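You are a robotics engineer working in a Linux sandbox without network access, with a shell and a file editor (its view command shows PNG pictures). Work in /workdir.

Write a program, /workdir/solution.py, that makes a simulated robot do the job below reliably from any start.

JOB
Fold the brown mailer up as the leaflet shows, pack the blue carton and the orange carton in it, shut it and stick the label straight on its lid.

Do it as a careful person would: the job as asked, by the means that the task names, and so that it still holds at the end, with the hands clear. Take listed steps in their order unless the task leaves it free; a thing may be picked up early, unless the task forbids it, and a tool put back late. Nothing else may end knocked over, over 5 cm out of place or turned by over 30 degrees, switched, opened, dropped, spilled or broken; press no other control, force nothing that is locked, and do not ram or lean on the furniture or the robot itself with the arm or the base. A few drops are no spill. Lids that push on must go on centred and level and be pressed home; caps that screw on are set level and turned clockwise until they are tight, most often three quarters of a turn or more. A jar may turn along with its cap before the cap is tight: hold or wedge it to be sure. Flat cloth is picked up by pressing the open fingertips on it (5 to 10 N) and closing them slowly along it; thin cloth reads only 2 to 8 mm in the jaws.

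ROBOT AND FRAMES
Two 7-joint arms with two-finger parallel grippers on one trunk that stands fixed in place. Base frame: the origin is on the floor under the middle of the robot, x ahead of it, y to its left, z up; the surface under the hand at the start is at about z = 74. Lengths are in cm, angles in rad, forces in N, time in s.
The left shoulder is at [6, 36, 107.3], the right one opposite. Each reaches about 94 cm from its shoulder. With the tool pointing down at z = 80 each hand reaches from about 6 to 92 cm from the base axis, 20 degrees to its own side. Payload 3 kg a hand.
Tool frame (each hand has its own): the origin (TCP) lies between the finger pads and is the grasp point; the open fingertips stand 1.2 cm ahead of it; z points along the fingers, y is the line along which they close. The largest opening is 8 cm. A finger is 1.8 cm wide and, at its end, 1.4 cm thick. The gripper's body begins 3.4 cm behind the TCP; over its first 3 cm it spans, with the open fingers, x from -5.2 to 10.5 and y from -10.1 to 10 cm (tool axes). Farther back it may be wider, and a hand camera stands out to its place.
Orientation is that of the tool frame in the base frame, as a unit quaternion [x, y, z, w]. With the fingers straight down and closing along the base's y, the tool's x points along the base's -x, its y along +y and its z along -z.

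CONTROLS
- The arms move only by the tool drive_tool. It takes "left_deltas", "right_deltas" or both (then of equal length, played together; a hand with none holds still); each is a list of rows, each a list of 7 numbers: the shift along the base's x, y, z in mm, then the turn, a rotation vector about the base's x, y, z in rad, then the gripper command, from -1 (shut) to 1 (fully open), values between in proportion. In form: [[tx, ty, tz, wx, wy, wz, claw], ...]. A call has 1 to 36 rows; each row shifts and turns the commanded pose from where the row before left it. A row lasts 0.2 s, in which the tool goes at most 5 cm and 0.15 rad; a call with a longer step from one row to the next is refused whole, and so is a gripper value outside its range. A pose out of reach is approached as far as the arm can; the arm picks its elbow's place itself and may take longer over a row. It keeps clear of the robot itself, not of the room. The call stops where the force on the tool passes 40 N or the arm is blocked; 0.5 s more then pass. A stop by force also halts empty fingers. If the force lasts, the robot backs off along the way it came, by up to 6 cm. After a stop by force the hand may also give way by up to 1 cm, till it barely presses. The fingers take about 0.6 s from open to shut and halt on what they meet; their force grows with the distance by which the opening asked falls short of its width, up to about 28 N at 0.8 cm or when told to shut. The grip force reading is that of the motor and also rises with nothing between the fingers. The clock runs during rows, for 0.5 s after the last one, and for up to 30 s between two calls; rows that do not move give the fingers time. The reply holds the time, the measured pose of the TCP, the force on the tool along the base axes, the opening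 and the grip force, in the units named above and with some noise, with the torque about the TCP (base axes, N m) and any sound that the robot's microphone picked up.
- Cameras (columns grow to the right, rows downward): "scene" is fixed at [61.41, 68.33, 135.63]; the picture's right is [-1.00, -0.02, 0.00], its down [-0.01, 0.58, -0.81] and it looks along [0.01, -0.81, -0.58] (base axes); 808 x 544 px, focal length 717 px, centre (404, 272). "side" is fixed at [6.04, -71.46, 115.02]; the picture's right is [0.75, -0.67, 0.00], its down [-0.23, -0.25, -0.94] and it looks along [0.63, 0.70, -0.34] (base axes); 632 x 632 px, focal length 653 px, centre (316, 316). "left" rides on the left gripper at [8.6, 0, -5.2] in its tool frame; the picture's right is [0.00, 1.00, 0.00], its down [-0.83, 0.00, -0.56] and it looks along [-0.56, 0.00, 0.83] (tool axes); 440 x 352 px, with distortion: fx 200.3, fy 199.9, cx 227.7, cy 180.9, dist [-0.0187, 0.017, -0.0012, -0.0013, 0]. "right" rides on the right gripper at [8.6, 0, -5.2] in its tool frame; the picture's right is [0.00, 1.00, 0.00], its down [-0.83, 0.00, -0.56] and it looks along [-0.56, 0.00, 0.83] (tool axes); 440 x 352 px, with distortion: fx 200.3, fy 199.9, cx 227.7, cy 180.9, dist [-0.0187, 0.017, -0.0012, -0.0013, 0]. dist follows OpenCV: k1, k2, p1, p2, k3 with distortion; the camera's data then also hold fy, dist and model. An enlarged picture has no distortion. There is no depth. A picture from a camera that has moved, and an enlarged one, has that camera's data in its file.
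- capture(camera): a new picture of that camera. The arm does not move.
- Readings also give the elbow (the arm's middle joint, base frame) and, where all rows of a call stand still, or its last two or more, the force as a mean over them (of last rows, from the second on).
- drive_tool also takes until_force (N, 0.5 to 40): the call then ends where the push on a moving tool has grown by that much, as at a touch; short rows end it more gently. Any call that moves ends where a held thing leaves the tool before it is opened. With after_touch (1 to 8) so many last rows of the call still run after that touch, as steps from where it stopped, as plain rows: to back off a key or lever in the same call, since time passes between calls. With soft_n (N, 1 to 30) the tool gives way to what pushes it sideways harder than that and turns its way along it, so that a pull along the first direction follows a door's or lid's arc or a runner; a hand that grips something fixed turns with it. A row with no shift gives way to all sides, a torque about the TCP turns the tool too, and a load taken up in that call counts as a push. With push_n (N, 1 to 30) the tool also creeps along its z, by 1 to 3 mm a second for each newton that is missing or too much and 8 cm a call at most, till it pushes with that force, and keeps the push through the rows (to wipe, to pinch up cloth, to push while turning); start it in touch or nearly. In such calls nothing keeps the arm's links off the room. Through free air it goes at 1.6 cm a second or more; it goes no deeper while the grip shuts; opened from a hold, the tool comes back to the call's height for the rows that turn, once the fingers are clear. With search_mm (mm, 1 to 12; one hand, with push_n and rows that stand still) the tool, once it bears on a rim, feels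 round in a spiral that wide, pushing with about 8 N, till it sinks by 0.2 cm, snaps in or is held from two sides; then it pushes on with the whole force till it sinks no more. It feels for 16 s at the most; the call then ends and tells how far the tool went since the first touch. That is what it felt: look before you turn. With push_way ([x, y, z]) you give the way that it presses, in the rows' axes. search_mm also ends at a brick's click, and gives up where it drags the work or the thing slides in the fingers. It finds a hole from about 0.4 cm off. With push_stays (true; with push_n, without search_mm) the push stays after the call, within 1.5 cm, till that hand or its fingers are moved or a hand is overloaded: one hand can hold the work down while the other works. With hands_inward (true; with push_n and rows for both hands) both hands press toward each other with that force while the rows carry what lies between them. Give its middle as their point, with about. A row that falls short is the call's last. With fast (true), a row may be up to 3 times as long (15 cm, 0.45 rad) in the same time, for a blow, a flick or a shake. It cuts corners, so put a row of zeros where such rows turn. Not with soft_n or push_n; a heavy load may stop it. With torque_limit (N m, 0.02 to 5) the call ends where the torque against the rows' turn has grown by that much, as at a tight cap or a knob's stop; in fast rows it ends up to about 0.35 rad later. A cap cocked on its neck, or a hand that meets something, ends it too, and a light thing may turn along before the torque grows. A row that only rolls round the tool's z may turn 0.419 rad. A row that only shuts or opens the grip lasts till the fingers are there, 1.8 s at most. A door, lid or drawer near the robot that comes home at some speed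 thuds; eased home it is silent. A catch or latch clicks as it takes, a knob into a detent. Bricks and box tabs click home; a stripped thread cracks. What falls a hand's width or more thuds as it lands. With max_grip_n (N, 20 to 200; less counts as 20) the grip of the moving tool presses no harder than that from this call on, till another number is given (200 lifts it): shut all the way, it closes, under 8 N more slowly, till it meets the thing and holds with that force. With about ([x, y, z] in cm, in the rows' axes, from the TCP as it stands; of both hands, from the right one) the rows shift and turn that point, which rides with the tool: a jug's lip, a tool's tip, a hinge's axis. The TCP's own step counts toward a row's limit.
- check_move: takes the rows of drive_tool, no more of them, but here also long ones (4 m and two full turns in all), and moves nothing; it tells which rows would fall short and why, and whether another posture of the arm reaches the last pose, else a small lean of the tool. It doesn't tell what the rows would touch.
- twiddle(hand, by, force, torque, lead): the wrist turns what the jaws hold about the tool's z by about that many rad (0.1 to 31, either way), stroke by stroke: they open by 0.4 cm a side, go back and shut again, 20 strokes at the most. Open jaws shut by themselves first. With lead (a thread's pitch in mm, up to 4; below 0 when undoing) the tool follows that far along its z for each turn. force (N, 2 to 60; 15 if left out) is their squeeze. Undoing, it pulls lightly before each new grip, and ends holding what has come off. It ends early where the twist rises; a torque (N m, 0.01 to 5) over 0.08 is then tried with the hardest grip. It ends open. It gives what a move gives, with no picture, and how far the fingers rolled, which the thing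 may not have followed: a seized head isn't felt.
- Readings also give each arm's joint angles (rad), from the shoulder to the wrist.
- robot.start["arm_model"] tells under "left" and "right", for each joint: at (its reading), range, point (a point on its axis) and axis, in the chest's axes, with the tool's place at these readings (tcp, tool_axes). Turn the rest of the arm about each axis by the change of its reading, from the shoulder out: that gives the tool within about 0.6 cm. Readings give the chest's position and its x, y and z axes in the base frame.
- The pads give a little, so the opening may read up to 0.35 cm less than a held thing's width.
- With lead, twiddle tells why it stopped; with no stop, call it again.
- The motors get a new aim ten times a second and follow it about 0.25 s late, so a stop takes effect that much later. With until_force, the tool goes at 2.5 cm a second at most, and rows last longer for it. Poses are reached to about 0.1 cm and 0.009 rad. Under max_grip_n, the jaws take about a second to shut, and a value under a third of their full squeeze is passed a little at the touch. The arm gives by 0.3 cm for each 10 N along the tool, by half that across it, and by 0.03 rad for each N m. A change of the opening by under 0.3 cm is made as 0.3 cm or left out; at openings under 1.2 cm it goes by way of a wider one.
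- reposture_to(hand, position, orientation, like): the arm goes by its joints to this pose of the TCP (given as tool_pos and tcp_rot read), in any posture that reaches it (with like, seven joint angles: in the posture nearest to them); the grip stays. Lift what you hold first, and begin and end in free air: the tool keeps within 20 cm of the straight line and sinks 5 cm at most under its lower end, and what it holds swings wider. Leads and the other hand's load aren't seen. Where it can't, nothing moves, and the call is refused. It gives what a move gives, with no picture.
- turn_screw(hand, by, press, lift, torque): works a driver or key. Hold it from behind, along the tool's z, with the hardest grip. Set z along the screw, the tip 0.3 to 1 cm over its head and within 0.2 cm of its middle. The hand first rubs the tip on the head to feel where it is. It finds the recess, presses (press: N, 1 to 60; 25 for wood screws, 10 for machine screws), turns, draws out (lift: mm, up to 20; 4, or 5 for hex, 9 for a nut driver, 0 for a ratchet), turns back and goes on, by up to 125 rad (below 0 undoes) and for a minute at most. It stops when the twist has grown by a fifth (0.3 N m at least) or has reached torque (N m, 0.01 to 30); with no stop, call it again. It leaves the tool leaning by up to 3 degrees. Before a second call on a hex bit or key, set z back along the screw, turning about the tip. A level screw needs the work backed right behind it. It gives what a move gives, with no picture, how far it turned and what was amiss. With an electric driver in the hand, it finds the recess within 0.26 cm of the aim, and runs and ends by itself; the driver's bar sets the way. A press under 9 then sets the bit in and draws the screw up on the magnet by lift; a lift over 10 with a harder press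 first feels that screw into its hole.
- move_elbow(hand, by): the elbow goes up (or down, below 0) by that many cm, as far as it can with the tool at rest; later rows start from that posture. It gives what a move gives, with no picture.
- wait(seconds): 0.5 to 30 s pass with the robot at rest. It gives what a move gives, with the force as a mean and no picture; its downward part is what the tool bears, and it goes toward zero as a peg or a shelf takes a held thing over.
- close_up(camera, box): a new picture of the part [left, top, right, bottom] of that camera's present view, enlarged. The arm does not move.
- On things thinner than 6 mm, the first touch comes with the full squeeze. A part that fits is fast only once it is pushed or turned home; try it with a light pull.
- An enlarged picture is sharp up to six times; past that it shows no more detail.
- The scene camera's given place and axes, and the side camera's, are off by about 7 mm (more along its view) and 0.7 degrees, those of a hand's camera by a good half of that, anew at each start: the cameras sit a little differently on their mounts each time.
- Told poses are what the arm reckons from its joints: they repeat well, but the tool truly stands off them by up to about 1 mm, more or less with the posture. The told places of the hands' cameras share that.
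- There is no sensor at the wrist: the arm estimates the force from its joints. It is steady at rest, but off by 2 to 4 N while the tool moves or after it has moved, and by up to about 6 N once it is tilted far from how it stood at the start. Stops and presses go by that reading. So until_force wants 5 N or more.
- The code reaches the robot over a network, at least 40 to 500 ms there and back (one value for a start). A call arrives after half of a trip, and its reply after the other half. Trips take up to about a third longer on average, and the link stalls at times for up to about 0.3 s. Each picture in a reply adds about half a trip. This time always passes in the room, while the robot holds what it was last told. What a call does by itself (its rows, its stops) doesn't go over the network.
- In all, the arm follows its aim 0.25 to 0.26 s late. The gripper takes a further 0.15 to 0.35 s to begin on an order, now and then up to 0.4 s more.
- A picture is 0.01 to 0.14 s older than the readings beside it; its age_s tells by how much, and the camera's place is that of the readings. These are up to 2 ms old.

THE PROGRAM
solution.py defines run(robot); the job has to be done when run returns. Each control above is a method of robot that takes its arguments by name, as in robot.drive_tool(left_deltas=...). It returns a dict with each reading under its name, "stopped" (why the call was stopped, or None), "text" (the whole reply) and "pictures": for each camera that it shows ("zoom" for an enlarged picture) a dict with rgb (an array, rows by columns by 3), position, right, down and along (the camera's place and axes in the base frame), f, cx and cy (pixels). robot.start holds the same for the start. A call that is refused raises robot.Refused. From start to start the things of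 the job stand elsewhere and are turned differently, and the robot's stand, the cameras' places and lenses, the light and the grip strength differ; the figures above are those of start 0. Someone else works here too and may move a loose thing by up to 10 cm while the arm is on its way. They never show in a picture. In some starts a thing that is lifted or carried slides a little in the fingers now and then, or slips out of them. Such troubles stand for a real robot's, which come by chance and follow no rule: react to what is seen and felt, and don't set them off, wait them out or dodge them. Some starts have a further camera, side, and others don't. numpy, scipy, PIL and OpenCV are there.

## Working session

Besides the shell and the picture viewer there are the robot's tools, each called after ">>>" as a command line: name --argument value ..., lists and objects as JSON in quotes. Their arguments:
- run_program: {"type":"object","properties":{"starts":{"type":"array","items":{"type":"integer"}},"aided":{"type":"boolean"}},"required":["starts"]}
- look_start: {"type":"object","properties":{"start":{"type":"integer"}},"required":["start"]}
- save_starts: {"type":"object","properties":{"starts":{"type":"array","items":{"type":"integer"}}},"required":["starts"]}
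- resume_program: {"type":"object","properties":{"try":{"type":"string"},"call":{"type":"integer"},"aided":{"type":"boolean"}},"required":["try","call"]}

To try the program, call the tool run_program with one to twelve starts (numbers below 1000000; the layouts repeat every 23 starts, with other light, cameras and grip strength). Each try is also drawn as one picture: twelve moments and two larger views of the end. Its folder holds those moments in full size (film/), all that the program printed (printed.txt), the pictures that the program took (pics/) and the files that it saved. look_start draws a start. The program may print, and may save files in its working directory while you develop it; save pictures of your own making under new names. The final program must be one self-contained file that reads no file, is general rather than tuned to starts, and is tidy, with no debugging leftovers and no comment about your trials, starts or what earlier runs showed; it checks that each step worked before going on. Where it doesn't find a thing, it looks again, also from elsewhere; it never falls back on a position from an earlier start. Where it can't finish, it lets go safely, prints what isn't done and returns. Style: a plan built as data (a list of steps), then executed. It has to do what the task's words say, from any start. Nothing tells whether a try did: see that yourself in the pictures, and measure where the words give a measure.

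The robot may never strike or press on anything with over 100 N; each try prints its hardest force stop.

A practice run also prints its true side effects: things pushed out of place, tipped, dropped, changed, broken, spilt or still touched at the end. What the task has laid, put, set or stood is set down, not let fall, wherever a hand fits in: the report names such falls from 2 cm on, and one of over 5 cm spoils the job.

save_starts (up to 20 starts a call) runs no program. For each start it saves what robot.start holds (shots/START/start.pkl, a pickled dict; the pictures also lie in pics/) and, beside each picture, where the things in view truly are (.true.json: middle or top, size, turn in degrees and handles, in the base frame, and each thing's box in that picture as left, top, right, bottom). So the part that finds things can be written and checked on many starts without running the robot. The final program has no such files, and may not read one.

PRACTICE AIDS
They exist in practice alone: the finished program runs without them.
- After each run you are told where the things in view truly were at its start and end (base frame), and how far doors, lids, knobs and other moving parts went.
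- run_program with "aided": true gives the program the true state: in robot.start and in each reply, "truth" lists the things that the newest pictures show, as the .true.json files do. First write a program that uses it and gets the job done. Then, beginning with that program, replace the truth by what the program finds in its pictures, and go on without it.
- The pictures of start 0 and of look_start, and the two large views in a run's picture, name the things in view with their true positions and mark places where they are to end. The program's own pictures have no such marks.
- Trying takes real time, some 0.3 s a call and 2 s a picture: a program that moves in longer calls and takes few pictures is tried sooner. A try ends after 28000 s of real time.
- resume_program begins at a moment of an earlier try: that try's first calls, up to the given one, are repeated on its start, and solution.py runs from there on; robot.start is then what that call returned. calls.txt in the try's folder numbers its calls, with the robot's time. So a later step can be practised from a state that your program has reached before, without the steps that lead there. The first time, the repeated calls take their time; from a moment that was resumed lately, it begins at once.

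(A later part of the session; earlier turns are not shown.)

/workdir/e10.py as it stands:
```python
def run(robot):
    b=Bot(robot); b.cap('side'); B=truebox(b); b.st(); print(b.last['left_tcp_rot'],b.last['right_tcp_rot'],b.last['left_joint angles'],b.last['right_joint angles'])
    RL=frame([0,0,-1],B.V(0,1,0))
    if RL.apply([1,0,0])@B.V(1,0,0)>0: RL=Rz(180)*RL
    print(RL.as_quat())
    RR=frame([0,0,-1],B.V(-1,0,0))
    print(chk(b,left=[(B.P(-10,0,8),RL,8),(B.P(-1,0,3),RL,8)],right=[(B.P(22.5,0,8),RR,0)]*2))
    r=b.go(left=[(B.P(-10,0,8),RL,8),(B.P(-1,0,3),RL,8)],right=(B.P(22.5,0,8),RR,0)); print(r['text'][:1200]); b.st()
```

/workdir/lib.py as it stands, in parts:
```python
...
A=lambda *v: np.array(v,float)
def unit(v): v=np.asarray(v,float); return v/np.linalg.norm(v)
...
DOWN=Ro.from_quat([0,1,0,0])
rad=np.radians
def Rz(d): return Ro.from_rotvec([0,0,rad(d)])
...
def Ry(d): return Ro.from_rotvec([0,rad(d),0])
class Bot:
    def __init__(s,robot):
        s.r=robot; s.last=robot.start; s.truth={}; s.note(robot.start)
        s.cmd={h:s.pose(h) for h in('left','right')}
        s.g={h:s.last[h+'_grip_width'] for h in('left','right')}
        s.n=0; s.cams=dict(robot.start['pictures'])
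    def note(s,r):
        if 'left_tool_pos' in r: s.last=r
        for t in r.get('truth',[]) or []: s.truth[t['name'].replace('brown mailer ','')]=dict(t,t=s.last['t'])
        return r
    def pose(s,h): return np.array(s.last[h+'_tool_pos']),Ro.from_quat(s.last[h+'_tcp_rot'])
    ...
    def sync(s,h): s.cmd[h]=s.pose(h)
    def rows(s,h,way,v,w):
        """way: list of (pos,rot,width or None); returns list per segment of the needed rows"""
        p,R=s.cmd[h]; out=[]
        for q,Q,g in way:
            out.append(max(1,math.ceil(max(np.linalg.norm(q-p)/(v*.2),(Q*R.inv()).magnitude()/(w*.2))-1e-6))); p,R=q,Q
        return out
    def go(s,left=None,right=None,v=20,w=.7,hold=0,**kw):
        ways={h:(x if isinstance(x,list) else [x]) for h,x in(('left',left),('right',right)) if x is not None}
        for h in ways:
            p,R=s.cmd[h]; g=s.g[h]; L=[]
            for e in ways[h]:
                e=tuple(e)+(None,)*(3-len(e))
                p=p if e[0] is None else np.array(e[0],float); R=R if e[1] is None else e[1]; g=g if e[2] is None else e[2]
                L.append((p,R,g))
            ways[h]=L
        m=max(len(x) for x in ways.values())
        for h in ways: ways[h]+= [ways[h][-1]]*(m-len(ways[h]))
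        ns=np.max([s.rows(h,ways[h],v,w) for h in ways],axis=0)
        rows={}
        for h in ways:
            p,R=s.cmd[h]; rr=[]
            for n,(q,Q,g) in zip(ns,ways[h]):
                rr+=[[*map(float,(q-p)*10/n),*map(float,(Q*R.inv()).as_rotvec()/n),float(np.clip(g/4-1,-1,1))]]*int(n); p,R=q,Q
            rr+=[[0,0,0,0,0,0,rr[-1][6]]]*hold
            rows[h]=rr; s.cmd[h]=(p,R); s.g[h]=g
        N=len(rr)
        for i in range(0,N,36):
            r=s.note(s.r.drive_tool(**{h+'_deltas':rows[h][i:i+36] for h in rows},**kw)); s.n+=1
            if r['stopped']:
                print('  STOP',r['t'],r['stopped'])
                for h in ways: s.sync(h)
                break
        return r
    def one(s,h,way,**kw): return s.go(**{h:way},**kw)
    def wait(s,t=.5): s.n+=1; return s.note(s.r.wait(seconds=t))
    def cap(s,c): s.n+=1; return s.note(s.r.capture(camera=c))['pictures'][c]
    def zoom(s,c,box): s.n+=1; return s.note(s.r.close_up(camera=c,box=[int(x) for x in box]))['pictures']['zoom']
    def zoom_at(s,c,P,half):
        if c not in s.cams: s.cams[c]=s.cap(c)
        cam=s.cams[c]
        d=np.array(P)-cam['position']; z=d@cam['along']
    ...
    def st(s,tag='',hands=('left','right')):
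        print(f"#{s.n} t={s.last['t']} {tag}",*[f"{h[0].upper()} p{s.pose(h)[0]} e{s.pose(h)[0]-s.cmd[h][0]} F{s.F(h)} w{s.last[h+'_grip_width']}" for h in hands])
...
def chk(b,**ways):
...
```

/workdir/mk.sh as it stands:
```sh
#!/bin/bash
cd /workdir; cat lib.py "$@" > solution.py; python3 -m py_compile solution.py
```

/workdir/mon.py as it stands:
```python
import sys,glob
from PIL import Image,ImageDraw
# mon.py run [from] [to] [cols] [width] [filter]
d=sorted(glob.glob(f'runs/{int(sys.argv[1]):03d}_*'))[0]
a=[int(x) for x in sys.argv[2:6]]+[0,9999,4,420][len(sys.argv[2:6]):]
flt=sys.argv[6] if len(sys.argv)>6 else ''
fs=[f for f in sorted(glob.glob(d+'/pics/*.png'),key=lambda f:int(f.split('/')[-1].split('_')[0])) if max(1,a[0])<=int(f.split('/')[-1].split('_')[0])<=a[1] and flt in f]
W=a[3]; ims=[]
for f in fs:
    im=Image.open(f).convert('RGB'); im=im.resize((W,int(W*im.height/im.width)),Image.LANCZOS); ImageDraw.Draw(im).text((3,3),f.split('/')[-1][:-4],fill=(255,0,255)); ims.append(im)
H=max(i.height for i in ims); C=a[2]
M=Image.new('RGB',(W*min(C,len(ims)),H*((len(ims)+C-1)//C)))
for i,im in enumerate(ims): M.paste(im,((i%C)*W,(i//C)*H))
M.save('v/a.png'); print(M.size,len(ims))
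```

>>> resume_program --try "015_start2" --call 4

```text
start 2: the program crashed; ended at 10 s after 1 calls; force stops 0; side effects: none; picture: runs/023_start2/film.png
truly, at the start (base frame, cm): brown mailer middle [58.9, -1.4, 74.1], turned -84.0 degrees; blue carton middle [77.7, -18.1, 75.1], turned 65.0 degrees; brown mailer inside top [59.3, -1.3, 74.3], turned -84.0 degrees; orange carton middle [58.6, -36.2, 75.1], turned 85.0 degrees; label middle [63.8, 31.1, 81.5], turned -115.0 degrees; brown mailer right front ear middle [52.2, -13.0, 74.1], turned to -0.0 degrees (shut 90.0, open 0.0); brown mailer right inner wall middle [60.7, -18.7, 74.1], turned to 0.0 degrees (shut 90.0, open 0.0); brown mailer right wall top middle [60.4, -15.8, 74.1], turned to 0.0 degrees (shut 90.0, open 0.0); brown mailer right outer wall middle [60.1, -12.8, 74.1], turned to -0.0 degrees (shut 90.0, open 0.0); label feeder middle [67.9, 29.1, 77.7], turned -115.0 degrees; brown mailer front wall middle [50.9, -2.2, 74.1], turned to 0.0 degrees (shut 90.0, open 0.0); brown mailer right back ear middle [67.9, -11.3, 74.1], turned to 0.0 degrees (shut 90.0, open 0.0); brown mailer left inner wall middle [57.0, 15.9, 74.1], turned to 0.0 degrees (shut 90.0, open 0.0); brown mailer back wall middle [66.9, -0.5, 74.1], turned to -0.0 degrees (shut 90.0, open 0.0); brown mailer left wall top middle [57.3, 13.0, 74.1], turned to 0.0 degrees (shut 90.0, open 0.0); brown mailer left back ear middle [65.6, 10.3, 74.1], turned to 0.0 degrees (shut 90.0, open 0.0)
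truly, at the end (base frame, cm): brown mailer middle [49.4, -2.3, 74.2], turned -84.0 degrees; blue carton middle [77.7, -18.1, 75.1], turned 65.0 degrees; brown mailer inside top [49.8, -2.2, 74.3], turned -84.0 degrees; orange carton middle [58.6, -36.2, 75.1], turned 85.0 degrees; label middle [63.8, 31.1, 81.5], turned -115.0 degrees; brown mailer left back ear middle [56.2, 9.3, 74.2], turned to 0.1 degrees (shut 90.0, open 0.0); brown mailer right back ear middle [58.4, -12.3, 74.2], turned to 0.1 degrees (shut 90.0, open 0.0); brown mailer right inner wall middle [51.2, -19.6, 74.2], turned to 0.0 degrees (shut 90.0, open 0.0); brown mailer left inner wall middle [47.6, 15.0, 74.2], turned to 0.0 degrees (shut 90.0, open 0.0); brown mailer left wall top middle [47.9, 12.1, 74.2], turned to -0.0 degrees (shut 90.0, open 0.0); brown mailer right wall top middle [50.9, -16.7, 74.1], turned to -0.0 degrees (shut 90.0, open 0.0); brown mailer left outer wall middle [48.3, 9.2, 74.2], turned to 0.0 degrees (shut 90.0, open 0.0); brown mailer right outer wall middle [50.6, -13.7, 74.2], turned to -0.0 degrees (shut 90.0, open 0.0); brown mailer left lid wing middle [64.4, 8.9, 74.2], turned to 0.1 degrees (shut 90.0, open 0.0); brown mailer right lid wing middle [66.4, -10.2, 74.2], turned to 0.0 degrees (shut 90.0, open 0.0); brown mailer left front ear middle [40.4, 7.7, 74.2], turned to 0.1 degrees (shut 90.0, open 0.0)
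truly, parts that move: brown mailer right front ear turns from 90 (shut) to 0 (open) degrees: -0 at the start, -0 to -0 on the way, -0 at the end; brown mailer right inner wall turns from 90 (shut) to 0 (open) degrees: 0 at the start, 0 to 0 on the way, 0 at the end; brown mailer right wall top turns from 90 (shut) to 0 (open) degrees: 0 at the start, 0 to 0 on the way, -0 at the end; brown mailer right outer wall turns from 90 (shut) to 0 (open) degrees: -0 at the start, -0 to -0 on the way, -0 at the end; brown mailer front wall turns from 90 (shut) to 0 (open) degrees: 0 at the start, 0 to 0 on the way, 0 at the end; brown mailer right back ear turns from 90 (shut) to 0 (open) degrees: 0 at the start, 0 to 0.1 on the way, 0.1 at the end; brown mailer left inner wall turns from 90 (shut) to 0 (open) degrees: 0 at the start, 0 to 0 on the way, 0 at the end; brown mailer back wall turns from 90 (shut) to 0 (open) degrees: -0 at the start, -0 to -0 on the way, -0 at the end
Traceback (most recent call last):
  File "solution.py", line 108, in run
    b=Bot(robot); b.cap('side'); B=truebox(b); b.st(); print(b.last['left_tcp_rot'],b.last['right_tcp_rot'],b.last['left_joint angles'],b.last['right_joint angles'])
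                                   ~~~~~~~^^^
  File "solution.py", line 83, in truebox
    m=b.truth['brown mailer']; return Box(m['centre'],m['yaw'])
      ~~~~~~~^^^^^^^^^^^^^^^^
KeyError: 'brown mailer'
```

```bash
cd /workdir && cat >> e10.py <<'E'
    b.sync('left'); b.sync('right')
    b.go(left=([55,25,95],None),right=([55,-25,95],None)); b.st()
    for name,RL,RR in(('par',Rz(-90)*DOWN,Rz(90)*DOWN),('inline',DOWN,DOWN)):
        ys=np.linspace(20,2.5,36)
        print(name,chk(b,left=[([55,y,95],RL) for y in ys],right=[([55,-y,95],RR) for y in ys])[:900])
E
./mk.sh e10.py
```

```text
(no output)
```

>>> resume_program --try "015_start2" --call 4 --aided true

```text
start 2: the program ran to its end; ended at 16 s after 6 calls; force stops 0; side effects: none; picture: runs/024_start2/film.png
truly, at the start (base frame, cm): brown mailer middle [58.9, -1.4, 74.1], turned -84.0 degrees; blue carton middle [77.7, -18.1, 75.1], turned 65.0 degrees; brown mailer inside top [59.3, -1.3, 74.3], turned -84.0 degrees; orange carton middle [58.6, -36.2, 75.1], turned 85.0 degrees; label middle [63.8, 31.1, 81.5], turned -115.0 degrees; brown mailer right front ear middle [52.2, -13.0, 74.1], turned to -0.0 degrees (shut 90.0, open 0.0); brown mailer right inner wall middle [60.7, -18.7, 74.1], turned to 0.0 degrees (shut 90.0, open 0.0); brown mailer right wall top middle [60.4, -15.8, 74.1], turned to 0.0 degrees (shut 90.0, open 0.0); brown mailer right outer wall middle [60.1, -12.8, 74.1], turned to -0.0 degrees (shut 90.0, open 0.0); label feeder middle [67.9, 29.1, 77.7], turned -115.0 degrees; brown mailer front wall middle [50.9, -2.2, 74.1], turned to 0.0 degrees (shut 90.0, open 0.0); brown mailer right back ear middle [67.9, -11.3, 74.1], turned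 to 0.0 degrees (shut 90.0, open 0.0); brown mailer left inner wall middle [57.0, 15.9, 74.1], turned to 0.0 degrees (shut 90.0, open 0.0); brown mailer back wall middle [66.9, -0.5, 74.1], turned to -0.0 degrees (shut 90.0, open 0.0); brown mailer left wall top middle [57.3, 13.0, 74.1], turned to 0.0 degrees (shut 90.0, open 0.0); brown mailer left back ear middle [65.6, 10.3, 74.1], turned to 0.0 degrees (shut 90.0, open 0.0)
truly, at the end (base frame, cm): brown mailer middle [49.4, -2.3, 74.2], turned -84.0 degrees; blue carton middle [77.7, -18.1, 75.1], turned 65.0 degrees; brown mailer inside top [49.8, -2.2, 74.3], turned -84.0 degrees; orange carton middle [58.6, -36.2, 75.1], turned 85.0 degrees; label middle [63.8, 31.1, 81.5], turned -115.0 degrees; brown mailer right inner wall middle [51.2, -19.6, 74.2], turned to 0.0 degrees (shut 90.0, open 0.0); label feeder middle [67.9, 29.1, 77.7], turned -115.0 degrees; brown mailer right wall top middle [50.9, -16.7, 74.1], turned to -0.0 degrees (shut 90.0, open 0.0); brown mailer right outer wall middle [50.6, -13.7, 74.2], turned to -0.0 degrees (shut 90.0, open 0.0); brown mailer left inner wall middle [47.6, 15.0, 74.2], turned to 0.0 degrees (shut 90.0, open 0.0); brown mailer right back ear middle [58.4, -12.3, 74.2], turned to 0.1 degrees (shut 90.0, open 0.0); brown mailer left wall top middle [47.9, 12.1, 74.2], turned to -0.0 degrees (shut 90.0, open 0.0); brown mailer left back ear middle [56.2, 9.3, 74.2], turned to 0.1 degrees (shut 90.0, open 0.0); brown mailer right front ear middle [42.7, -13.9, 74.2], turned to 0.1 degrees (shut 90.0, open 0.0); brown mailer left outer wall middle [48.3, 9.2, 74.2], turned to 0.0 degrees (shut 90.0, open 0.0); brown mailer right lid wing middle [66.4, -10.2, 74.2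], turned to 0.0 degrees (shut 90.0, open 0.0)
truly, parts that move: brown mailer right front ear turns from 90 (shut) to 0 (open) degrees: -0 at the start, -0 to 0.1 on the way, 0.1 at the end; brown mailer right inner wall turns from 90 (shut) to 0 (open) degrees: 0 at the start, 0 to 0 on the way, 0 at the end; brown mailer right wall top turns from 90 (shut) to 0 (open) degrees: 0 at the start, 0 to 0 on the way, -0 at the end; brown mailer right outer wall turns from 90 (shut) to 0 (open) degrees: -0 at the start, -0 to -0 on the way, -0 at the end; brown mailer front wall turns from 90 (shut) to 0 (open) degrees: 0 at the start, 0 to 0 on the way, 0 at the end; brown mailer right back ear turns from 90 (shut) to 0 (open) degrees: 0 at the start, 0 to 0.1 on the way, 0.1 at the end; brown mailer left inner wall turns from 90 (shut) to 0 (open) degrees: 0 at the start, 0 to 0 on the way, 0 at the end; brown mailer back wall turns from 90 (shut) to 0 (open) degrees: -0 at the start, -0 to -0 on the way, -0 at the end
#1 t=9.6  L p[55.23 15.6  81.19] e[0. 0. 0.] F[ 0.1  0.  -1.2] w0.0 R p[ 58.85 -18.85  81.15] e[0. 0. 0.] F[-0.4  0.5 -0.8] w0.0
[0.743, -0.669, -0.002, -0.002] [0.743, -0.669, 0.0, 0.001] [0.709, 0.436, -0.288, 2.267, 0.26, 0.469, 1.887] [0.084, 0.473, 0.215, 2.189, -0.208, 0.499, -1.216]
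[0.67 0.74 0.   0.  ]
left hand would fall short: row 1, 2 (row 1: joint 7 at its end (1 is at the shoulder); short by 7.8 cm and 2.356 rad; another posture of the arm reaches the last pose)
t: 12.8
left_tool_pos: [53.44, 13.51, 81.46]
left_tcp_rot: [0.943, -0.334, 0.002, 0.001]
left_ft_force: [0.6, 0.1, -1.3]
left_moment: [-0.11, 0.17, -0.05]
left_grip_width: 7.97
left_grasp_force: 0.1
left_joint angles: [1.765, 1.351, -1.368, 2.187, 1.506, 1.279, 2.07]
left_elbow: [7.9, 3.8, 112.6]
left hand out of reach, approached as far as the arm can: row 7 (row 7: joint 7 at its end (1 is at the shoulder); short by 0.5 cm and 0.14 rad)
right_tool_pos: [56.65, -20.62, 81.49]
right_tcp_rot: [-0.564, 0.826, 0.0, 0.002]
right_ft_force: [0.0, 1.1, 0.2]
right_moment: [-0.04, -0.07, -0.16]
right_grip_width: 0.0
right_grasp_force: 15.7
right_joint angles: [0.155, 0.407, 0.129, 2.29, -0.117, 0.449, -0.822]
right_elbow: [25.59, -31.88, 133.09]
left joints allow a turn about the tool's z of: [5.76, 0.0]
right joints allow a turn about the tool's z of: [3.665, -3.491]
chest position: [0.01, -0.0, 107.29]
chest axes: [[1.0, -0.0001, -0.0001], [0.0001, 1.0, 0.0], [0.0001, 0.0, 1.0]]
#3 t=12.8  L p[53.44 13.51 81.46] e[ 4.14 14.82  4.46] F[ 0.6  0.1 -1.3] w7.97 R p[ 56.65 -20.62  81.49] e[ 4.9   4.06 -0.51] F[0.  1.1 0.2] w0.0
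#4 t=14.7  L p[54.95 25.12 94.99] e[-0.05  0.12 -0.01] F[-0.4  0.2 -0.5] w7.97 R p[ 54.95 -25.02  94.99] e[-0.05 -0.02 -0.01] F[ 0.4 -1.  -0.1] w0.0
par left hand would fall short: row 1, 2, 3, 4, 5, 6, 7, 8, 9, 10, 11, 12, 13, 14, 15, 16, 17, 18, 19, 20, 21, 22, 23, 24, 25, 26, 27, 28, 29, 30, 31, 32, 33, 34, 35, 36 (row 1: joint 2, 7 at its end (1 is at the shoulder); short by 4.6 cm and 2.007 rad; another posture of the arm reaches the last pose)
inline every row is in reach
```

```bash
cd /workdir
python3 - <<'E'
s=open('lib.py').read()
old=s[s.index("    def rows(s,h,way,v,w):"):s.index("    def one(s,h")]
new='''    def go(s,left=None,right=None,v=20,w=.7,hold=0,**kw):
        ways={h:(x if isinstance(x,list) else [x]) for h,x in(('left',left),('right',right)) if x is not None}
        m=max(len(x) for x in ways.values())
        for h in ways:
            p,R=s.cmd[h]; g=s.g[h]; L=[(p,R,g)]
            for e in ways[h]:
                e=tuple(e)+(None,)*(3-len(e))
                p=p if e[0] is None else np.array(e[0],float); R=R if e[1] is None else e[1]; g=g if e[2] is None else e[2]
                L.append((p,R,g))
            ways[h]=L+[L[-1]]*(m+1-len(L))
        path={h:[ways[h][0]] for h in ways}
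        for i in range(m):
            seg={h:(ways[h][i],ways[h][i+1],unpack(h,ways[h][i][1]),unpack(h,ways[h][i+1][1])) for h in ways}
            n=max(max(1,math.ceil(max(np.linalg.norm(b[0]-a[0])/(v*.2),rad(max(np.linalg.norm(tb-ta),np.degrees((b[1]*a[1].inv()).magnitude())))/(w*.2))-1e-6)) for a,b,ta,tb in seg.values())
            for h,(a,b,ta,tb) in seg.items():
                for k in range(1,n+1): path[h].append((a[0]+(b[0]-a[0])*k/n,pack(*(ta+(tb-ta)*k/n)),b[2]))
        for h in path: path[h]+=[path[h][-1]]*hold
        N=len(path[h])-1
        for i in range(0,N,36):
            rows={}
            for h in path:
                P=path[h][i:i+37]
                rows[h+'_deltas']=[[*map(float,(b[0]-a[0])*10),*map(float,(b[1]*a[1].inv()).as_rotvec()),float(np.clip(b[2]/4-1,-1,1))] for a,b in zip(P,P[1:])]
                s.cmd[h]=P[-1][:2]; s.g[h]=P[-1][2]
            r=s.note(s.r.drive_tool(**rows,**kw)); s.n+=1
            short=[l for l in r['text'].split('\\n') if 'out of reach' in l]
            if r['stopped'] or short:
                print('  STOP',r['t'],r['stopped'],short)
                for h in ways: s.sync(h)
                if short: raise SystemExit
                break
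        return r
'''
s=s.replace(old,new)
s=s.replace("class Bot:",'''def pack(yaw,lx=0,ly=0):
    """hand turned by yaw, its wrist leaning toward base (lx,ly) by that many degrees"""
    return Ro.from_rotvec(rad(A(-ly,lx,0)))*Rz(yaw)*DOWN
def unpack(h,R):
    up=-R.apply([0,0,1]); t=math.degrees(math.atan2(math.hypot(up[0],up[1]),up[2])); l=up[:2]/max(1e-12,math.hypot(up[0],up[1]))*t
    x=-(Ro.from_rotvec(rad(A(l[1],-l[0],0)))*R).apply([1,0,0]); c=-85 if h=='left' else 85
    return A((math.degrees(math.atan2(x[1],x[0]))-c+180)%360+c-180,*l)
class Bot:''')
open('lib.py','w').write(s)
E
cat > e10.py <<'E'
import re
def run(robot):
    b=Bot(robot); out=[]
    b.go(left=([55,25,95],pack(-90),0),right=([55,-25,95],pack(90),0))
    def probe(p1,d,RR):
        p1=A(*p1); d=unit(d)
        t=chk(b,right=[(p1+d*(17.5-.5*i),RR) for i in range(36)])
        m=re.search(r'row (\\d+)',t) if 0 else re.search(r'row (\d+)',t); k=int(m.group(1))-1 if m else None
        out.append(dict(L=(b.pose('left')[0],b.pose('left')[1].as_quat(),b.last['left_grip_width']),R=(p1+d*(17.5-.5*(k if m else 35)),RR.as_quat(),b.last['right_grip_width']),hit=k,text=t,qL=b.last['left_joint angles'],qR=b.last['right_joint angles']))
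        print(unpack('left',b.pose('left')[1]).round(),unpack('right',RR).round(),k,(out[-1]['R'][0]-out[-1]['L'][0]).round(1),t[t.find('('):][:110])
    b.go(left=([55,0,90],pack(-90),0))
    probe([55,-6,90],[0,-1,0],pack(90)); probe([59,-6,90],[0,-1,0],pack(90)); probe([62,-4,90],[0,-1,0],pack(90))
    probe([55,-10,90],[0,-1,0],pack(0)); probe([61,-10,90],[0,-1,0],pack(0)); probe([55,0,90],[0,-1,0],pack(90,0,-45)); probe([55,0,86],[0,-1,0],pack(90,0,-60))
    b.go(left=([55,0,90],pack(0),0))
    probe([55,-16,90],[0,-1,0],pack(0)); probe([55,-5,90],[0,-1,0],pack(90,0,-45)); probe([55,-5,90],[0,-1,0],pack(0,0,-45))
    b.go(left=([55,0,90],pack(-90,0,45),0))
    probe([55,0,90],[0,-1,0],pack(90,0,-45)); probe([55,0,90],[0,-1,0],pack(90)); probe([59,0,90],[0,-1,0],pack(90))
    b.go(right=([42,-25,90],pack(0),0)); b.go(left=([58,0,88],pack(-180),0)); b.go(right=([35,-3,88],pack(0,-25,0),0))
    probe([56,-3,88],[-1,0,0],pack(0,-35,0)); probe([56,-6,88],[-1,0,0],pack(0,-35,0))
    b.go(left=([58,0,88],pack(-180,25,0),0))
    probe([57,-3,88],[-1,0,0],pack(0,-35,0)); probe([57,-6,88],[-1,0,0],pack(0,-35,0))
    pickle.dump(out,open('probe.pkl','wb'))
E
./mk.sh e10.py
```

```text
(no output)
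```

>>> resume_program --try "015_start2" --call 4 --aided true

```text
start 2: the program ran to its end; ended at 12 s after 1 calls; force stops 0; side effects: none; picture: runs/025_start2/film.png
truly, at the start (base frame, cm): brown mailer middle [58.9, -1.4, 74.1], turned -84.0 degrees; blue carton middle [77.7, -18.1, 75.1], turned 65.0 degrees; brown mailer inside top [59.3, -1.3, 74.3], turned -84.0 degrees; orange carton middle [58.6, -36.2, 75.1], turned 85.0 degrees; label middle [63.8, 31.1, 81.5], turned -115.0 degrees; brown mailer right front ear middle [52.2, -13.0, 74.1], turned to -0.0 degrees (shut 90.0, open 0.0); brown mailer right inner wall middle [60.7, -18.7, 74.1], turned to 0.0 degrees (shut 90.0, open 0.0); brown mailer right wall top middle [60.4, -15.8, 74.1], turned to 0.0 degrees (shut 90.0, open 0.0); brown mailer right outer wall middle [60.1, -12.8, 74.1], turned to -0.0 degrees (shut 90.0, open 0.0); label feeder middle [67.9, 29.1, 77.7], turned -115.0 degrees; brown mailer front wall middle [50.9, -2.2, 74.1], turned to 0.0 degrees (shut 90.0, open 0.0); brown mailer right back ear middle [67.9, -11.3, 74.1], turned to 0.0 degrees (shut 90.0, open 0.0); brown mailer left inner wall middle [57.0, 15.9, 74.1], turned to 0.0 degrees (shut 90.0, open 0.0); brown mailer back wall middle [66.9, -0.5, 74.1], turned to -0.0 degrees (shut 90.0, open 0.0); brown mailer left wall top middle [57.3, 13.0, 74.1], turned to 0.0 degrees (shut 90.0, open 0.0); brown mailer left back ear middle [65.6, 10.3, 74.1], turned to 0.0 degrees (shut 90.0, open 0.0)
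truly, at the end (base frame, cm): brown mailer middle [49.4, -2.3, 74.2], turned -84.0 degrees; blue carton middle [77.7, -18.1, 75.1], turned 65.0 degrees; brown mailer inside top [49.8, -2.2, 74.3], turned -84.0 degrees; orange carton middle [58.6, -36.2, 75.1], turned 85.0 degrees; label middle [63.8, 31.1, 81.5], turned -115.0 degrees; brown mailer right inner wall middle [51.2, -19.6, 74.2], turned to 0.0 degrees (shut 90.0, open 0.0); brown mailer left inner wall middle [47.6, 15.0, 74.2], turned to 0.0 degrees (shut 90.0, open 0.0); brown mailer right wall top middle [50.9, -16.7, 74.1], turned to -0.0 degrees (shut 90.0, open 0.0); brown mailer right back ear middle [58.4, -12.3, 74.2], turned to 0.1 degrees (shut 90.0, open 0.0); brown mailer left back ear middle [56.2, 9.3, 74.2], turned to 0.1 degrees (shut 90.0, open 0.0); brown mailer left wall top middle [47.9, 12.1, 74.2], turned to -0.0 degrees (shut 90.0, open 0.0); brown mailer right outer wall middle [50.6, -13.7, 74.2], turned to -0.0 degrees (shut 90.0, open 0.0); brown mailer left outer wall middle [48.3, 9.2, 74.2], turned to 0.0 degrees (shut 90.0, open 0.0); brown mailer left lid wing middle [64.4, 8.9, 74.2], turned to 0.1 degrees (shut 90.0, open 0.0); brown mailer right lid wing middle [66.4, -10.2, 74.2], turned to 0.0 degrees (shut 90.0, open 0.0); label feeder middle [67.9, 29.1, 77.7], turned -115.0 degrees
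truly, parts that move: brown mailer right front ear turns from 90 (shut) to 0 (open) degrees: -0 at the start, -0 to -0 on the way, -0 at the end; brown mailer right inner wall turns from 90 (shut) to 0 (open) degrees: 0 at the start, 0 to 0 on the way, 0 at the end; brown mailer right wall top turns from 90 (shut) to 0 (open) degrees: 0 at the start, 0 to 0 on the way, -0 at the end; brown mailer right outer wall turns from 90 (shut) to 0 (open) degrees: -0 at the start, -0 to -0 on the way, -0 at the end; brown mailer front wall turns from 90 (shut) to 0 (open) degrees: 0 at the start, 0 to 0 on the way, 0 at the end; brown mailer right back ear turns from 90 (shut) to 0 (open) degrees: 0 at the start, 0 to 0.1 on the way, 0.1 at the end; brown mailer left inner wall turns from 90 (shut) to 0 (open) degrees: 0 at the start, 0 to 0 on the way, 0 at the end; brown mailer back wall turns from 90 (shut) to 0 (open) degrees: -0 at the start, -0 to -0 on the way, -0 at the end
  STOP 12.1 None ['left hand out of reach, approached as far as the arm can: row 7 (row 7: joint 7 at its end (1 is at the shoulder); short by 0.5 cm and 0.087 rad)']
```

```bash
cd /workdir && python3 - <<'E'
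s=open('lib.py').read()
s=s.replace("def unpack(h,R):","def unpack(h,R,c=None):").replace("c=-85 if h=='left' else 85","c=(-85 if h=='left' else 85) if c is None else c")
s=s.replace("unpack(h,ways[h][i][1]),unpack(h,ways[h][i+1][1])) for h in ways}","unpack(h,ways[h][i][1],s.yaw[h]),unpack(h,ways[h][i+1][1],s.yaw[h] if (ways[h][i+1][1]*ways[h][i][1].inv()).magnitude()<.8 else None)) for h in ways}\n            for h in seg: s.yaw[h]=seg[h][3][0]")
s=s.replace("        s.n=0; s.cams","        s.yaw={h:(math.degrees(s.last[h+'_joint angles'][6])-30)*(1 if h=='left' else -1) for h in s.g}\n        s.n=0; s.cams")
open('lib.py','w').write(s)
E
./mk.sh e10.py
```

```text
(no output)
```

>>> resume_program --try "015_start2" --call 4 --aided true

```text
start 2: the program ran to its end; ended at 41 s after 25 calls; force stops 0; side effects: none; picture: runs/026_start2/film.png
truly, at the start (base frame, cm): brown mailer middle [58.9, -1.4, 74.1], turned -84.0 degrees; blue carton middle [77.7, -18.1, 75.1], turned 65.0 degrees; brown mailer inside top [59.3, -1.3, 74.3], turned -84.0 degrees; orange carton middle [58.6, -36.2, 75.1], turned 85.0 degrees; label middle [63.8, 31.1, 81.5], turned -115.0 degrees; brown mailer right front ear middle [52.2, -13.0, 74.1], turned to -0.0 degrees (shut 90.0, open 0.0); brown mailer right inner wall middle [60.7, -18.7, 74.1], turned to 0.0 degrees (shut 90.0, open 0.0); brown mailer right wall top middle [60.4, -15.8, 74.1], turned to 0.0 degrees (shut 90.0, open 0.0); brown mailer right outer wall middle [60.1, -12.8, 74.1], turned to -0.0 degrees (shut 90.0, open 0.0); label feeder middle [67.9, 29.1, 77.7], turned -115.0 degrees; brown mailer front wall middle [50.9, -2.2, 74.1], turned to 0.0 degrees (shut 90.0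, open 0.0); brown mailer right back ear middle [67.9, -11.3, 74.1], turned to 0.0 degrees (shut 90.0, open 0.0); brown mailer left inner wall middle [57.0, 15.9, 74.1], turned to 0.0 degrees (shut 90.0, open 0.0); brown mailer back wall middle [66.9, -0.5, 74.1], turned to -0.0 degrees (shut 90.0, open 0.0); brown mailer left wall top middle [57.3, 13.0, 74.1], turned to 0.0 degrees (shut 90.0, open 0.0); brown mailer left back ear middle [65.6, 10.3, 74.1], turned to 0.0 degrees (shut 90.0, open 0.0)
truly, at the end (base frame, cm): brown mailer middle [49.4, -2.3, 74.2], turned -84.0 degrees; blue carton middle [77.7, -18.1, 75.1], turned 65.0 degrees; brown mailer inside top [49.8, -2.2, 74.3], turned -84.0 degrees; orange carton middle [58.6, -36.2, 75.1], turned 85.0 degrees; label middle [63.8, 31.1, 81.5], turned -115.0 degrees; brown mailer back wall middle [57.5, -1.5, 74.1], turned to 0.0 degrees (shut 90.0, open 0.0); brown mailer front wall middle [41.5, -3.1, 74.2], turned to 0.0 degrees (shut 90.0, open 0.0); brown mailer lid middle [65.3, -0.6, 74.2], turned to 0.0 degrees (shut 90.0, open 0.0); brown mailer left back ear middle [56.2, 9.3, 74.2], turned to 0.1 degrees (shut 90.0, open 0.0); brown mailer left lid wing middle [64.4, 8.9, 74.2], turned to 0.1 degrees (shut 90.0, open 0.0); brown mailer left front ear middle [40.4, 7.7, 74.2], turned to 0.1 degrees (shut 90.0, open 0.0); brown mailer right back ear middle [58.4, -12.3, 74.2], turned to 0.1 degrees (shut 90.0, open 0.0); brown mailer right front ear middle [42.7, -13.9, 74.2], turned to 0.1 degrees (shut 90.0, open 0.0); brown mailer right lid wing middle [66.4, -10.2, 74.2], turned to 0.0 degrees (shut 90.0, open 0.0); brown mailer left outer wall middle [48.3, 9.2, 74.2], turned to 0.0 degrees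 (shut 90.0, open 0.0); brown mailer tuck flap middle [72.8, 0.1, 74.2], turned to 0.0 degrees (shut 90.0, open 0.0)
truly, parts that move: brown mailer right front ear turns from 90 (shut) to 0 (open) degrees: -0 at the start, -0 to 0.1 on the way, 0.1 at the end; brown mailer right inner wall turns from 90 (shut) to 0 (open) degrees: 0 at the start, 0 to 0 on the way, 0 at the end; brown mailer right wall top turns from 90 (shut) to 0 (open) degrees: 0 at the start, 0 to 0 on the way, -0 at the end; brown mailer right outer wall turns from 90 (shut) to 0 (open) degrees: -0 at the start, -0 to -0 on the way, -0 at the end; brown mailer front wall turns from 90 (shut) to 0 (open) degrees: 0 at the start, 0 to 0 on the way, 0 at the end; brown mailer right back ear turns from 90 (shut) to 0 (open) degrees: 0 at the start, 0 to 0.1 on the way, 0.1 at the end; brown mailer left inner wall turns from 90 (shut) to 0 (open) degrees: 0 at the start, 0 to 0 on the way, 0 at the end; brown mailer back wall turns from 90 (shut) to 0 (open) degrees: -0 at the start, -0 to -0 on the way, 0 at the end
[-90.  -0.  -1.] [90. -0. -0.] 29 [ 0.1 -8.9 -0.2] (row 30: the arm would meet the other arm; short by 0.5 cm and 0.0 rad; no clear posture reaches the last pose
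[-90.  -0.  -1.] [90. -0. -0.] 31 [ 4.1 -7.9 -0.2] (row 32: the arm would meet the other arm; short by 0.5 cm and 0.0 rad; no clear posture reaches the last pose
[-90.  -0.  -1.] [90. -0. -0.] 31 [ 7.1 -5.9 -0.2] (row 32: the arm would meet the other arm; short by 0.4 cm and 0.0 rad; no clear posture reaches the last pose
[-90.  -0.  -1.] [ 0. -0. -0.] None [ 0.1 -9.9 -0.2] h
[-90.  -0.  -1.] [ 0. -0. -0.] None [ 6.1 -9.9 -0.2] h
[-90.  -0.  -1.] [ 90.  -0. -45.] None [ 0.1  0.1 -0.2] h
[-90.  -0.  -1.] [ 90.  -0. -60.] None [ 0.1  0.1 -4.2] h
[0. 1. 0.] [ 0. -0. -0.] None [  0.1 -16.   -0.2] h
[0. 1. 0.] [ 90.  -0. -45.] None [ 0.1 -5.  -0.2] h
[0. 1. 0.] [  0.  -0. -45.] None [ 0.1 -5.  -0.2] h
[-90.  -0.  45.] [ 90.  -0. -45.] None [ 0.1  0.  -0.2] h
[-90.  -0.  45.] [90. -0. -0.] 31 [ 0.1 -2.  -0.2] (row 32: the arm would meet the other arm; short by 0.5 cm and 0.0 rad; no clear posture reaches the last pose
[-90.  -0.  45.] [90. -0. -0.] None [ 4.1  0.  -0.2] h
[-180.   -0.    0.] [  0. -35.  -0.] 22 [-8.4 -2.9 -0.2] (row 23: the arm would meet the other arm; short by 0.7 cm and 0.0 rad; no clear posture reaches the last pose
[-180.   -0.    0.] [  0. -35.  -0.] 26 [-6.4 -5.9 -0.2] (row 27: the arm would meet the other arm; short by 0.4 cm and 0.0 rad; no clear posture reaches the last pose
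[-180.   24.   -0.] [  0. -35.  -0.] None [-0.9 -3.  -0.2] h
[-180.   24.   -0.] [  0. -35.  -0.] None [-0.9 -6.  -0.2] h
```

```bash
cd /workdir
./mk.sh e9.py
```

```text
(no output)
```

>>> resume_program --try "015_start2" --call 4 --aided true

```text
start 2: the program ran to its end; ended at 52 s after 22 calls; force stops 0; side effects: pk mailer is still touched; picture: runs/027_start2/film.png
truly, at the start (base frame, cm): brown mailer middle [58.9, -1.4, 74.1], turned -84.0 degrees; blue carton middle [77.7, -18.1, 75.1], turned 65.0 degrees; brown mailer inside top [59.3, -1.3, 74.3], turned -84.0 degrees; orange carton middle [58.6, -36.2, 75.1], turned 85.0 degrees; label middle [63.8, 31.1, 81.5], turned -115.0 degrees; brown mailer right front ear middle [52.2, -13.0, 74.1], turned to -0.0 degrees (shut 90.0, open 0.0); brown mailer right inner wall middle [60.7, -18.7, 74.1], turned to 0.0 degrees (shut 90.0, open 0.0); brown mailer right wall top middle [60.4, -15.8, 74.1], turned to 0.0 degrees (shut 90.0, open 0.0); brown mailer right outer wall middle [60.1, -12.8, 74.1], turned to -0.0 degrees (shut 90.0, open 0.0); label feeder middle [67.9, 29.1, 77.7], turned -115.0 degrees; brown mailer front wall middle [50.9, -2.2, 74.1], turned to 0.0 degrees (shut 90.0, open 0.0); brown mailer right back ear middle [67.9, -11.3, 74.1], turned to 0.0 degrees (shut 90.0, open 0.0); brown mailer left inner wall middle [57.0, 15.9, 74.1], turned to 0.0 degrees (shut 90.0, open 0.0); brown mailer back wall middle [66.9, -0.5, 74.1], turned to -0.0 degrees (shut 90.0, open 0.0); brown mailer left wall top middle [57.3, 13.0, 74.1], turned to 0.0 degrees (shut 90.0, open 0.0); brown mailer left back ear middle [65.6, 10.3, 74.1], turned to 0.0 degrees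 (shut 90.0, open 0.0)
truly, at the end (base frame, cm): brown mailer middle [49.4, -2.3, 74.1], turned -84.0 degrees; blue carton middle [77.7, -18.1, 75.1], turned 65.0 degrees; brown mailer inside top [49.8, -2.3, 74.3], turned -84.0 degrees; label middle [63.8, 31.1, 81.5], turned -115.0 degrees; brown mailer front wall middle [41.5, -3.1, 74.2], turned to 0.0 degrees (shut 90.0, open 0.0); brown mailer left outer wall middle [48.3, 9.1, 74.2], turned to 0.0 degrees (shut 90.0, open 0.0); brown mailer left front ear middle [40.5, 7.7, 74.2], turned to 0.1 degrees (shut 90.0, open 0.0); brown mailer back wall middle [57.5, -1.5, 74.1], turned to -0.0 degrees (shut 90.0, open 0.0); brown mailer left wall top middle [48.0, 12.1, 74.2], turned to -0.0 degrees (shut 90.0, open 0.0); brown mailer tuck flap middle [72.7, 0.1, 75.0], turned to 0.5 degrees (shut 90.0, open 0.0); brown mailer left back ear middle [56.2, 9.3, 74.2], turned to 0.1 degrees (shut 90.0, open 0.0); brown mailer right outer wall middle [50.6, -13.7, 74.4], turned to 6.0 degrees (shut 90.0, open 0.0); brown mailer left inner wall middle [47.7, 15.0, 74.2], turned to 0.0 degrees (shut 90.0, open 0.0); brown mailer lid middle [65.3, -0.7, 74.5], turned to 3.8 degrees (shut 90.0, open 0.0); brown mailer right front ear middle [42.6, -13.9, 74.2], turned to 0.1 degrees (shut 90.0, open 0.0); brown mailer right lid wing middle [66.4, -10.3, 74.5], turned to 0.0 degrees (shut 90.0, open 0.0)
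truly, parts that move: brown mailer right front ear turns from 90 (shut) to 0 (open) degrees: -0 at the start, -0 to 0.1 on the way, 0.1 at the end; brown mailer right inner wall turns from 90 (shut) to 0 (open) degrees: 0 at the start, -1.3 to 13.9 on the way, -1.3 at the end; brown mailer right wall top turns from 90 (shut) to 0 (open) degrees: 0 at the start, 0 to 16 on the way, 0.9 at the end; brown mailer right outer wall turns from 90 (shut) to 0 (open) degrees: -0 at the start, -0 to 22.1 on the way, 6 at the end; brown mailer front wall turns from 90 (shut) to 0 (open) degrees: 0 at the start, 0 to 0 on the way, 0 at the end; brown mailer right back ear turns from 90 (shut) to 0 (open) degrees: 0 at the start, 0 to 0.1 on the way, 0.1 at the end; brown mailer left inner wall turns from 90 (shut) to 0 (open) degrees: 0 at the start, 0 to 0 on the way, 0 at the end; brown mailer back wall turns from 90 (shut) to 0 (open) degrees: -0 at the start, -0 to 10.4 on the way, -0 at the end
#3 t=19.2  L p[49.21 -1.39 75.54] e[-0.09 -0.08  0.49] F[-2.64  2.78  9.53] w7.92 R p[ 51.54 -24.06  75.33] e[-0.16  0.12  0.05] F[-1.16 -1.18  1.5 ] w0.0
#5 t=21.5 touch R p[ 51.49 -23.43  75.37] e[-0.12 -0.15  0.09] F[-0.74 -7.07  1.2 ] w0.0
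    T  [49.4, -2.3, 74.1] -84.0 0 bw=0 fw=0 lbe=0 lfe=0 liw=0? llw=0? low=0 lwt=-0 rbe=0 rfe=0 riw=0 rlw=0? row=0 rwt=-0
4 [2.0, 2.0, 1.7] [-2.  -6.7  0.3] [49.4, -2.3, 74.1] 0
10 [3.5, 7.2, 6.8] [-0.8 -6.1 -0.2] [49.4, -2.3, 74.1] 0
20 [8.2, 13.1, 12.3] [-1.  -6.1 -0.1] [49.4, -2.3, 74.1] 0
35 [22.1, 16.0, 13.9] [-0.4 -4.6  0.5] [49.4, -2.3, 74.1] 0
50 [5.9, 0.9, -1.3] [-1.2 -1.3  0.4] [49.5, -2.3, 74.1] 0
free [5.9, 0.9, -1.3]
#15 t=40.9  L p[47.13  0.37 75.53] e[-0.07 -0.1   0.48] F[-2.94  3.63  8.53] w7.92 R p[77.57 -3.19 75.42] e[-0.1   0.17  0.14] F[-0.51 -0.38  0.13] w0.0
#17 t=43.2 touch R p[76.89 -3.41 75.53] e[0.12 0.05 0.25] F[ 6.69 -0.02 -0.74] w0.0
    T  [49.4, -2.3, 74.1] -84.0 0 bw=0 fw=0 lbe=0 lfe=0 liw=0 llw=0? low=0 lwt=-0 l=0 rbe=0? rfe=0? riw=-1? rlw=0 row=6 rwt=1? tf=-0
3 [1.6, 2.2, 0.1] [ 6.6 -0.9 -1. ] [49.4, -2.3, 74.1] 0
10 [5.3, 6.5, 1.7] [ 5.5 -2.  -0.5] [49.4, -2.3, 74.1] 0
20 [10.4, 12.5, 4.3] [5.3 0.9 0.7] [49.4, -2.3, 74.1] 0
35 [-0.0, 3.8, 0.5] [0.2 0.2 0.1] [49.4, -2.3, 74.1] 0
```

```bash
cd /workdir && python3 mon.py 27 9 999 4 400
```

```text
(1600, 800) 5
```

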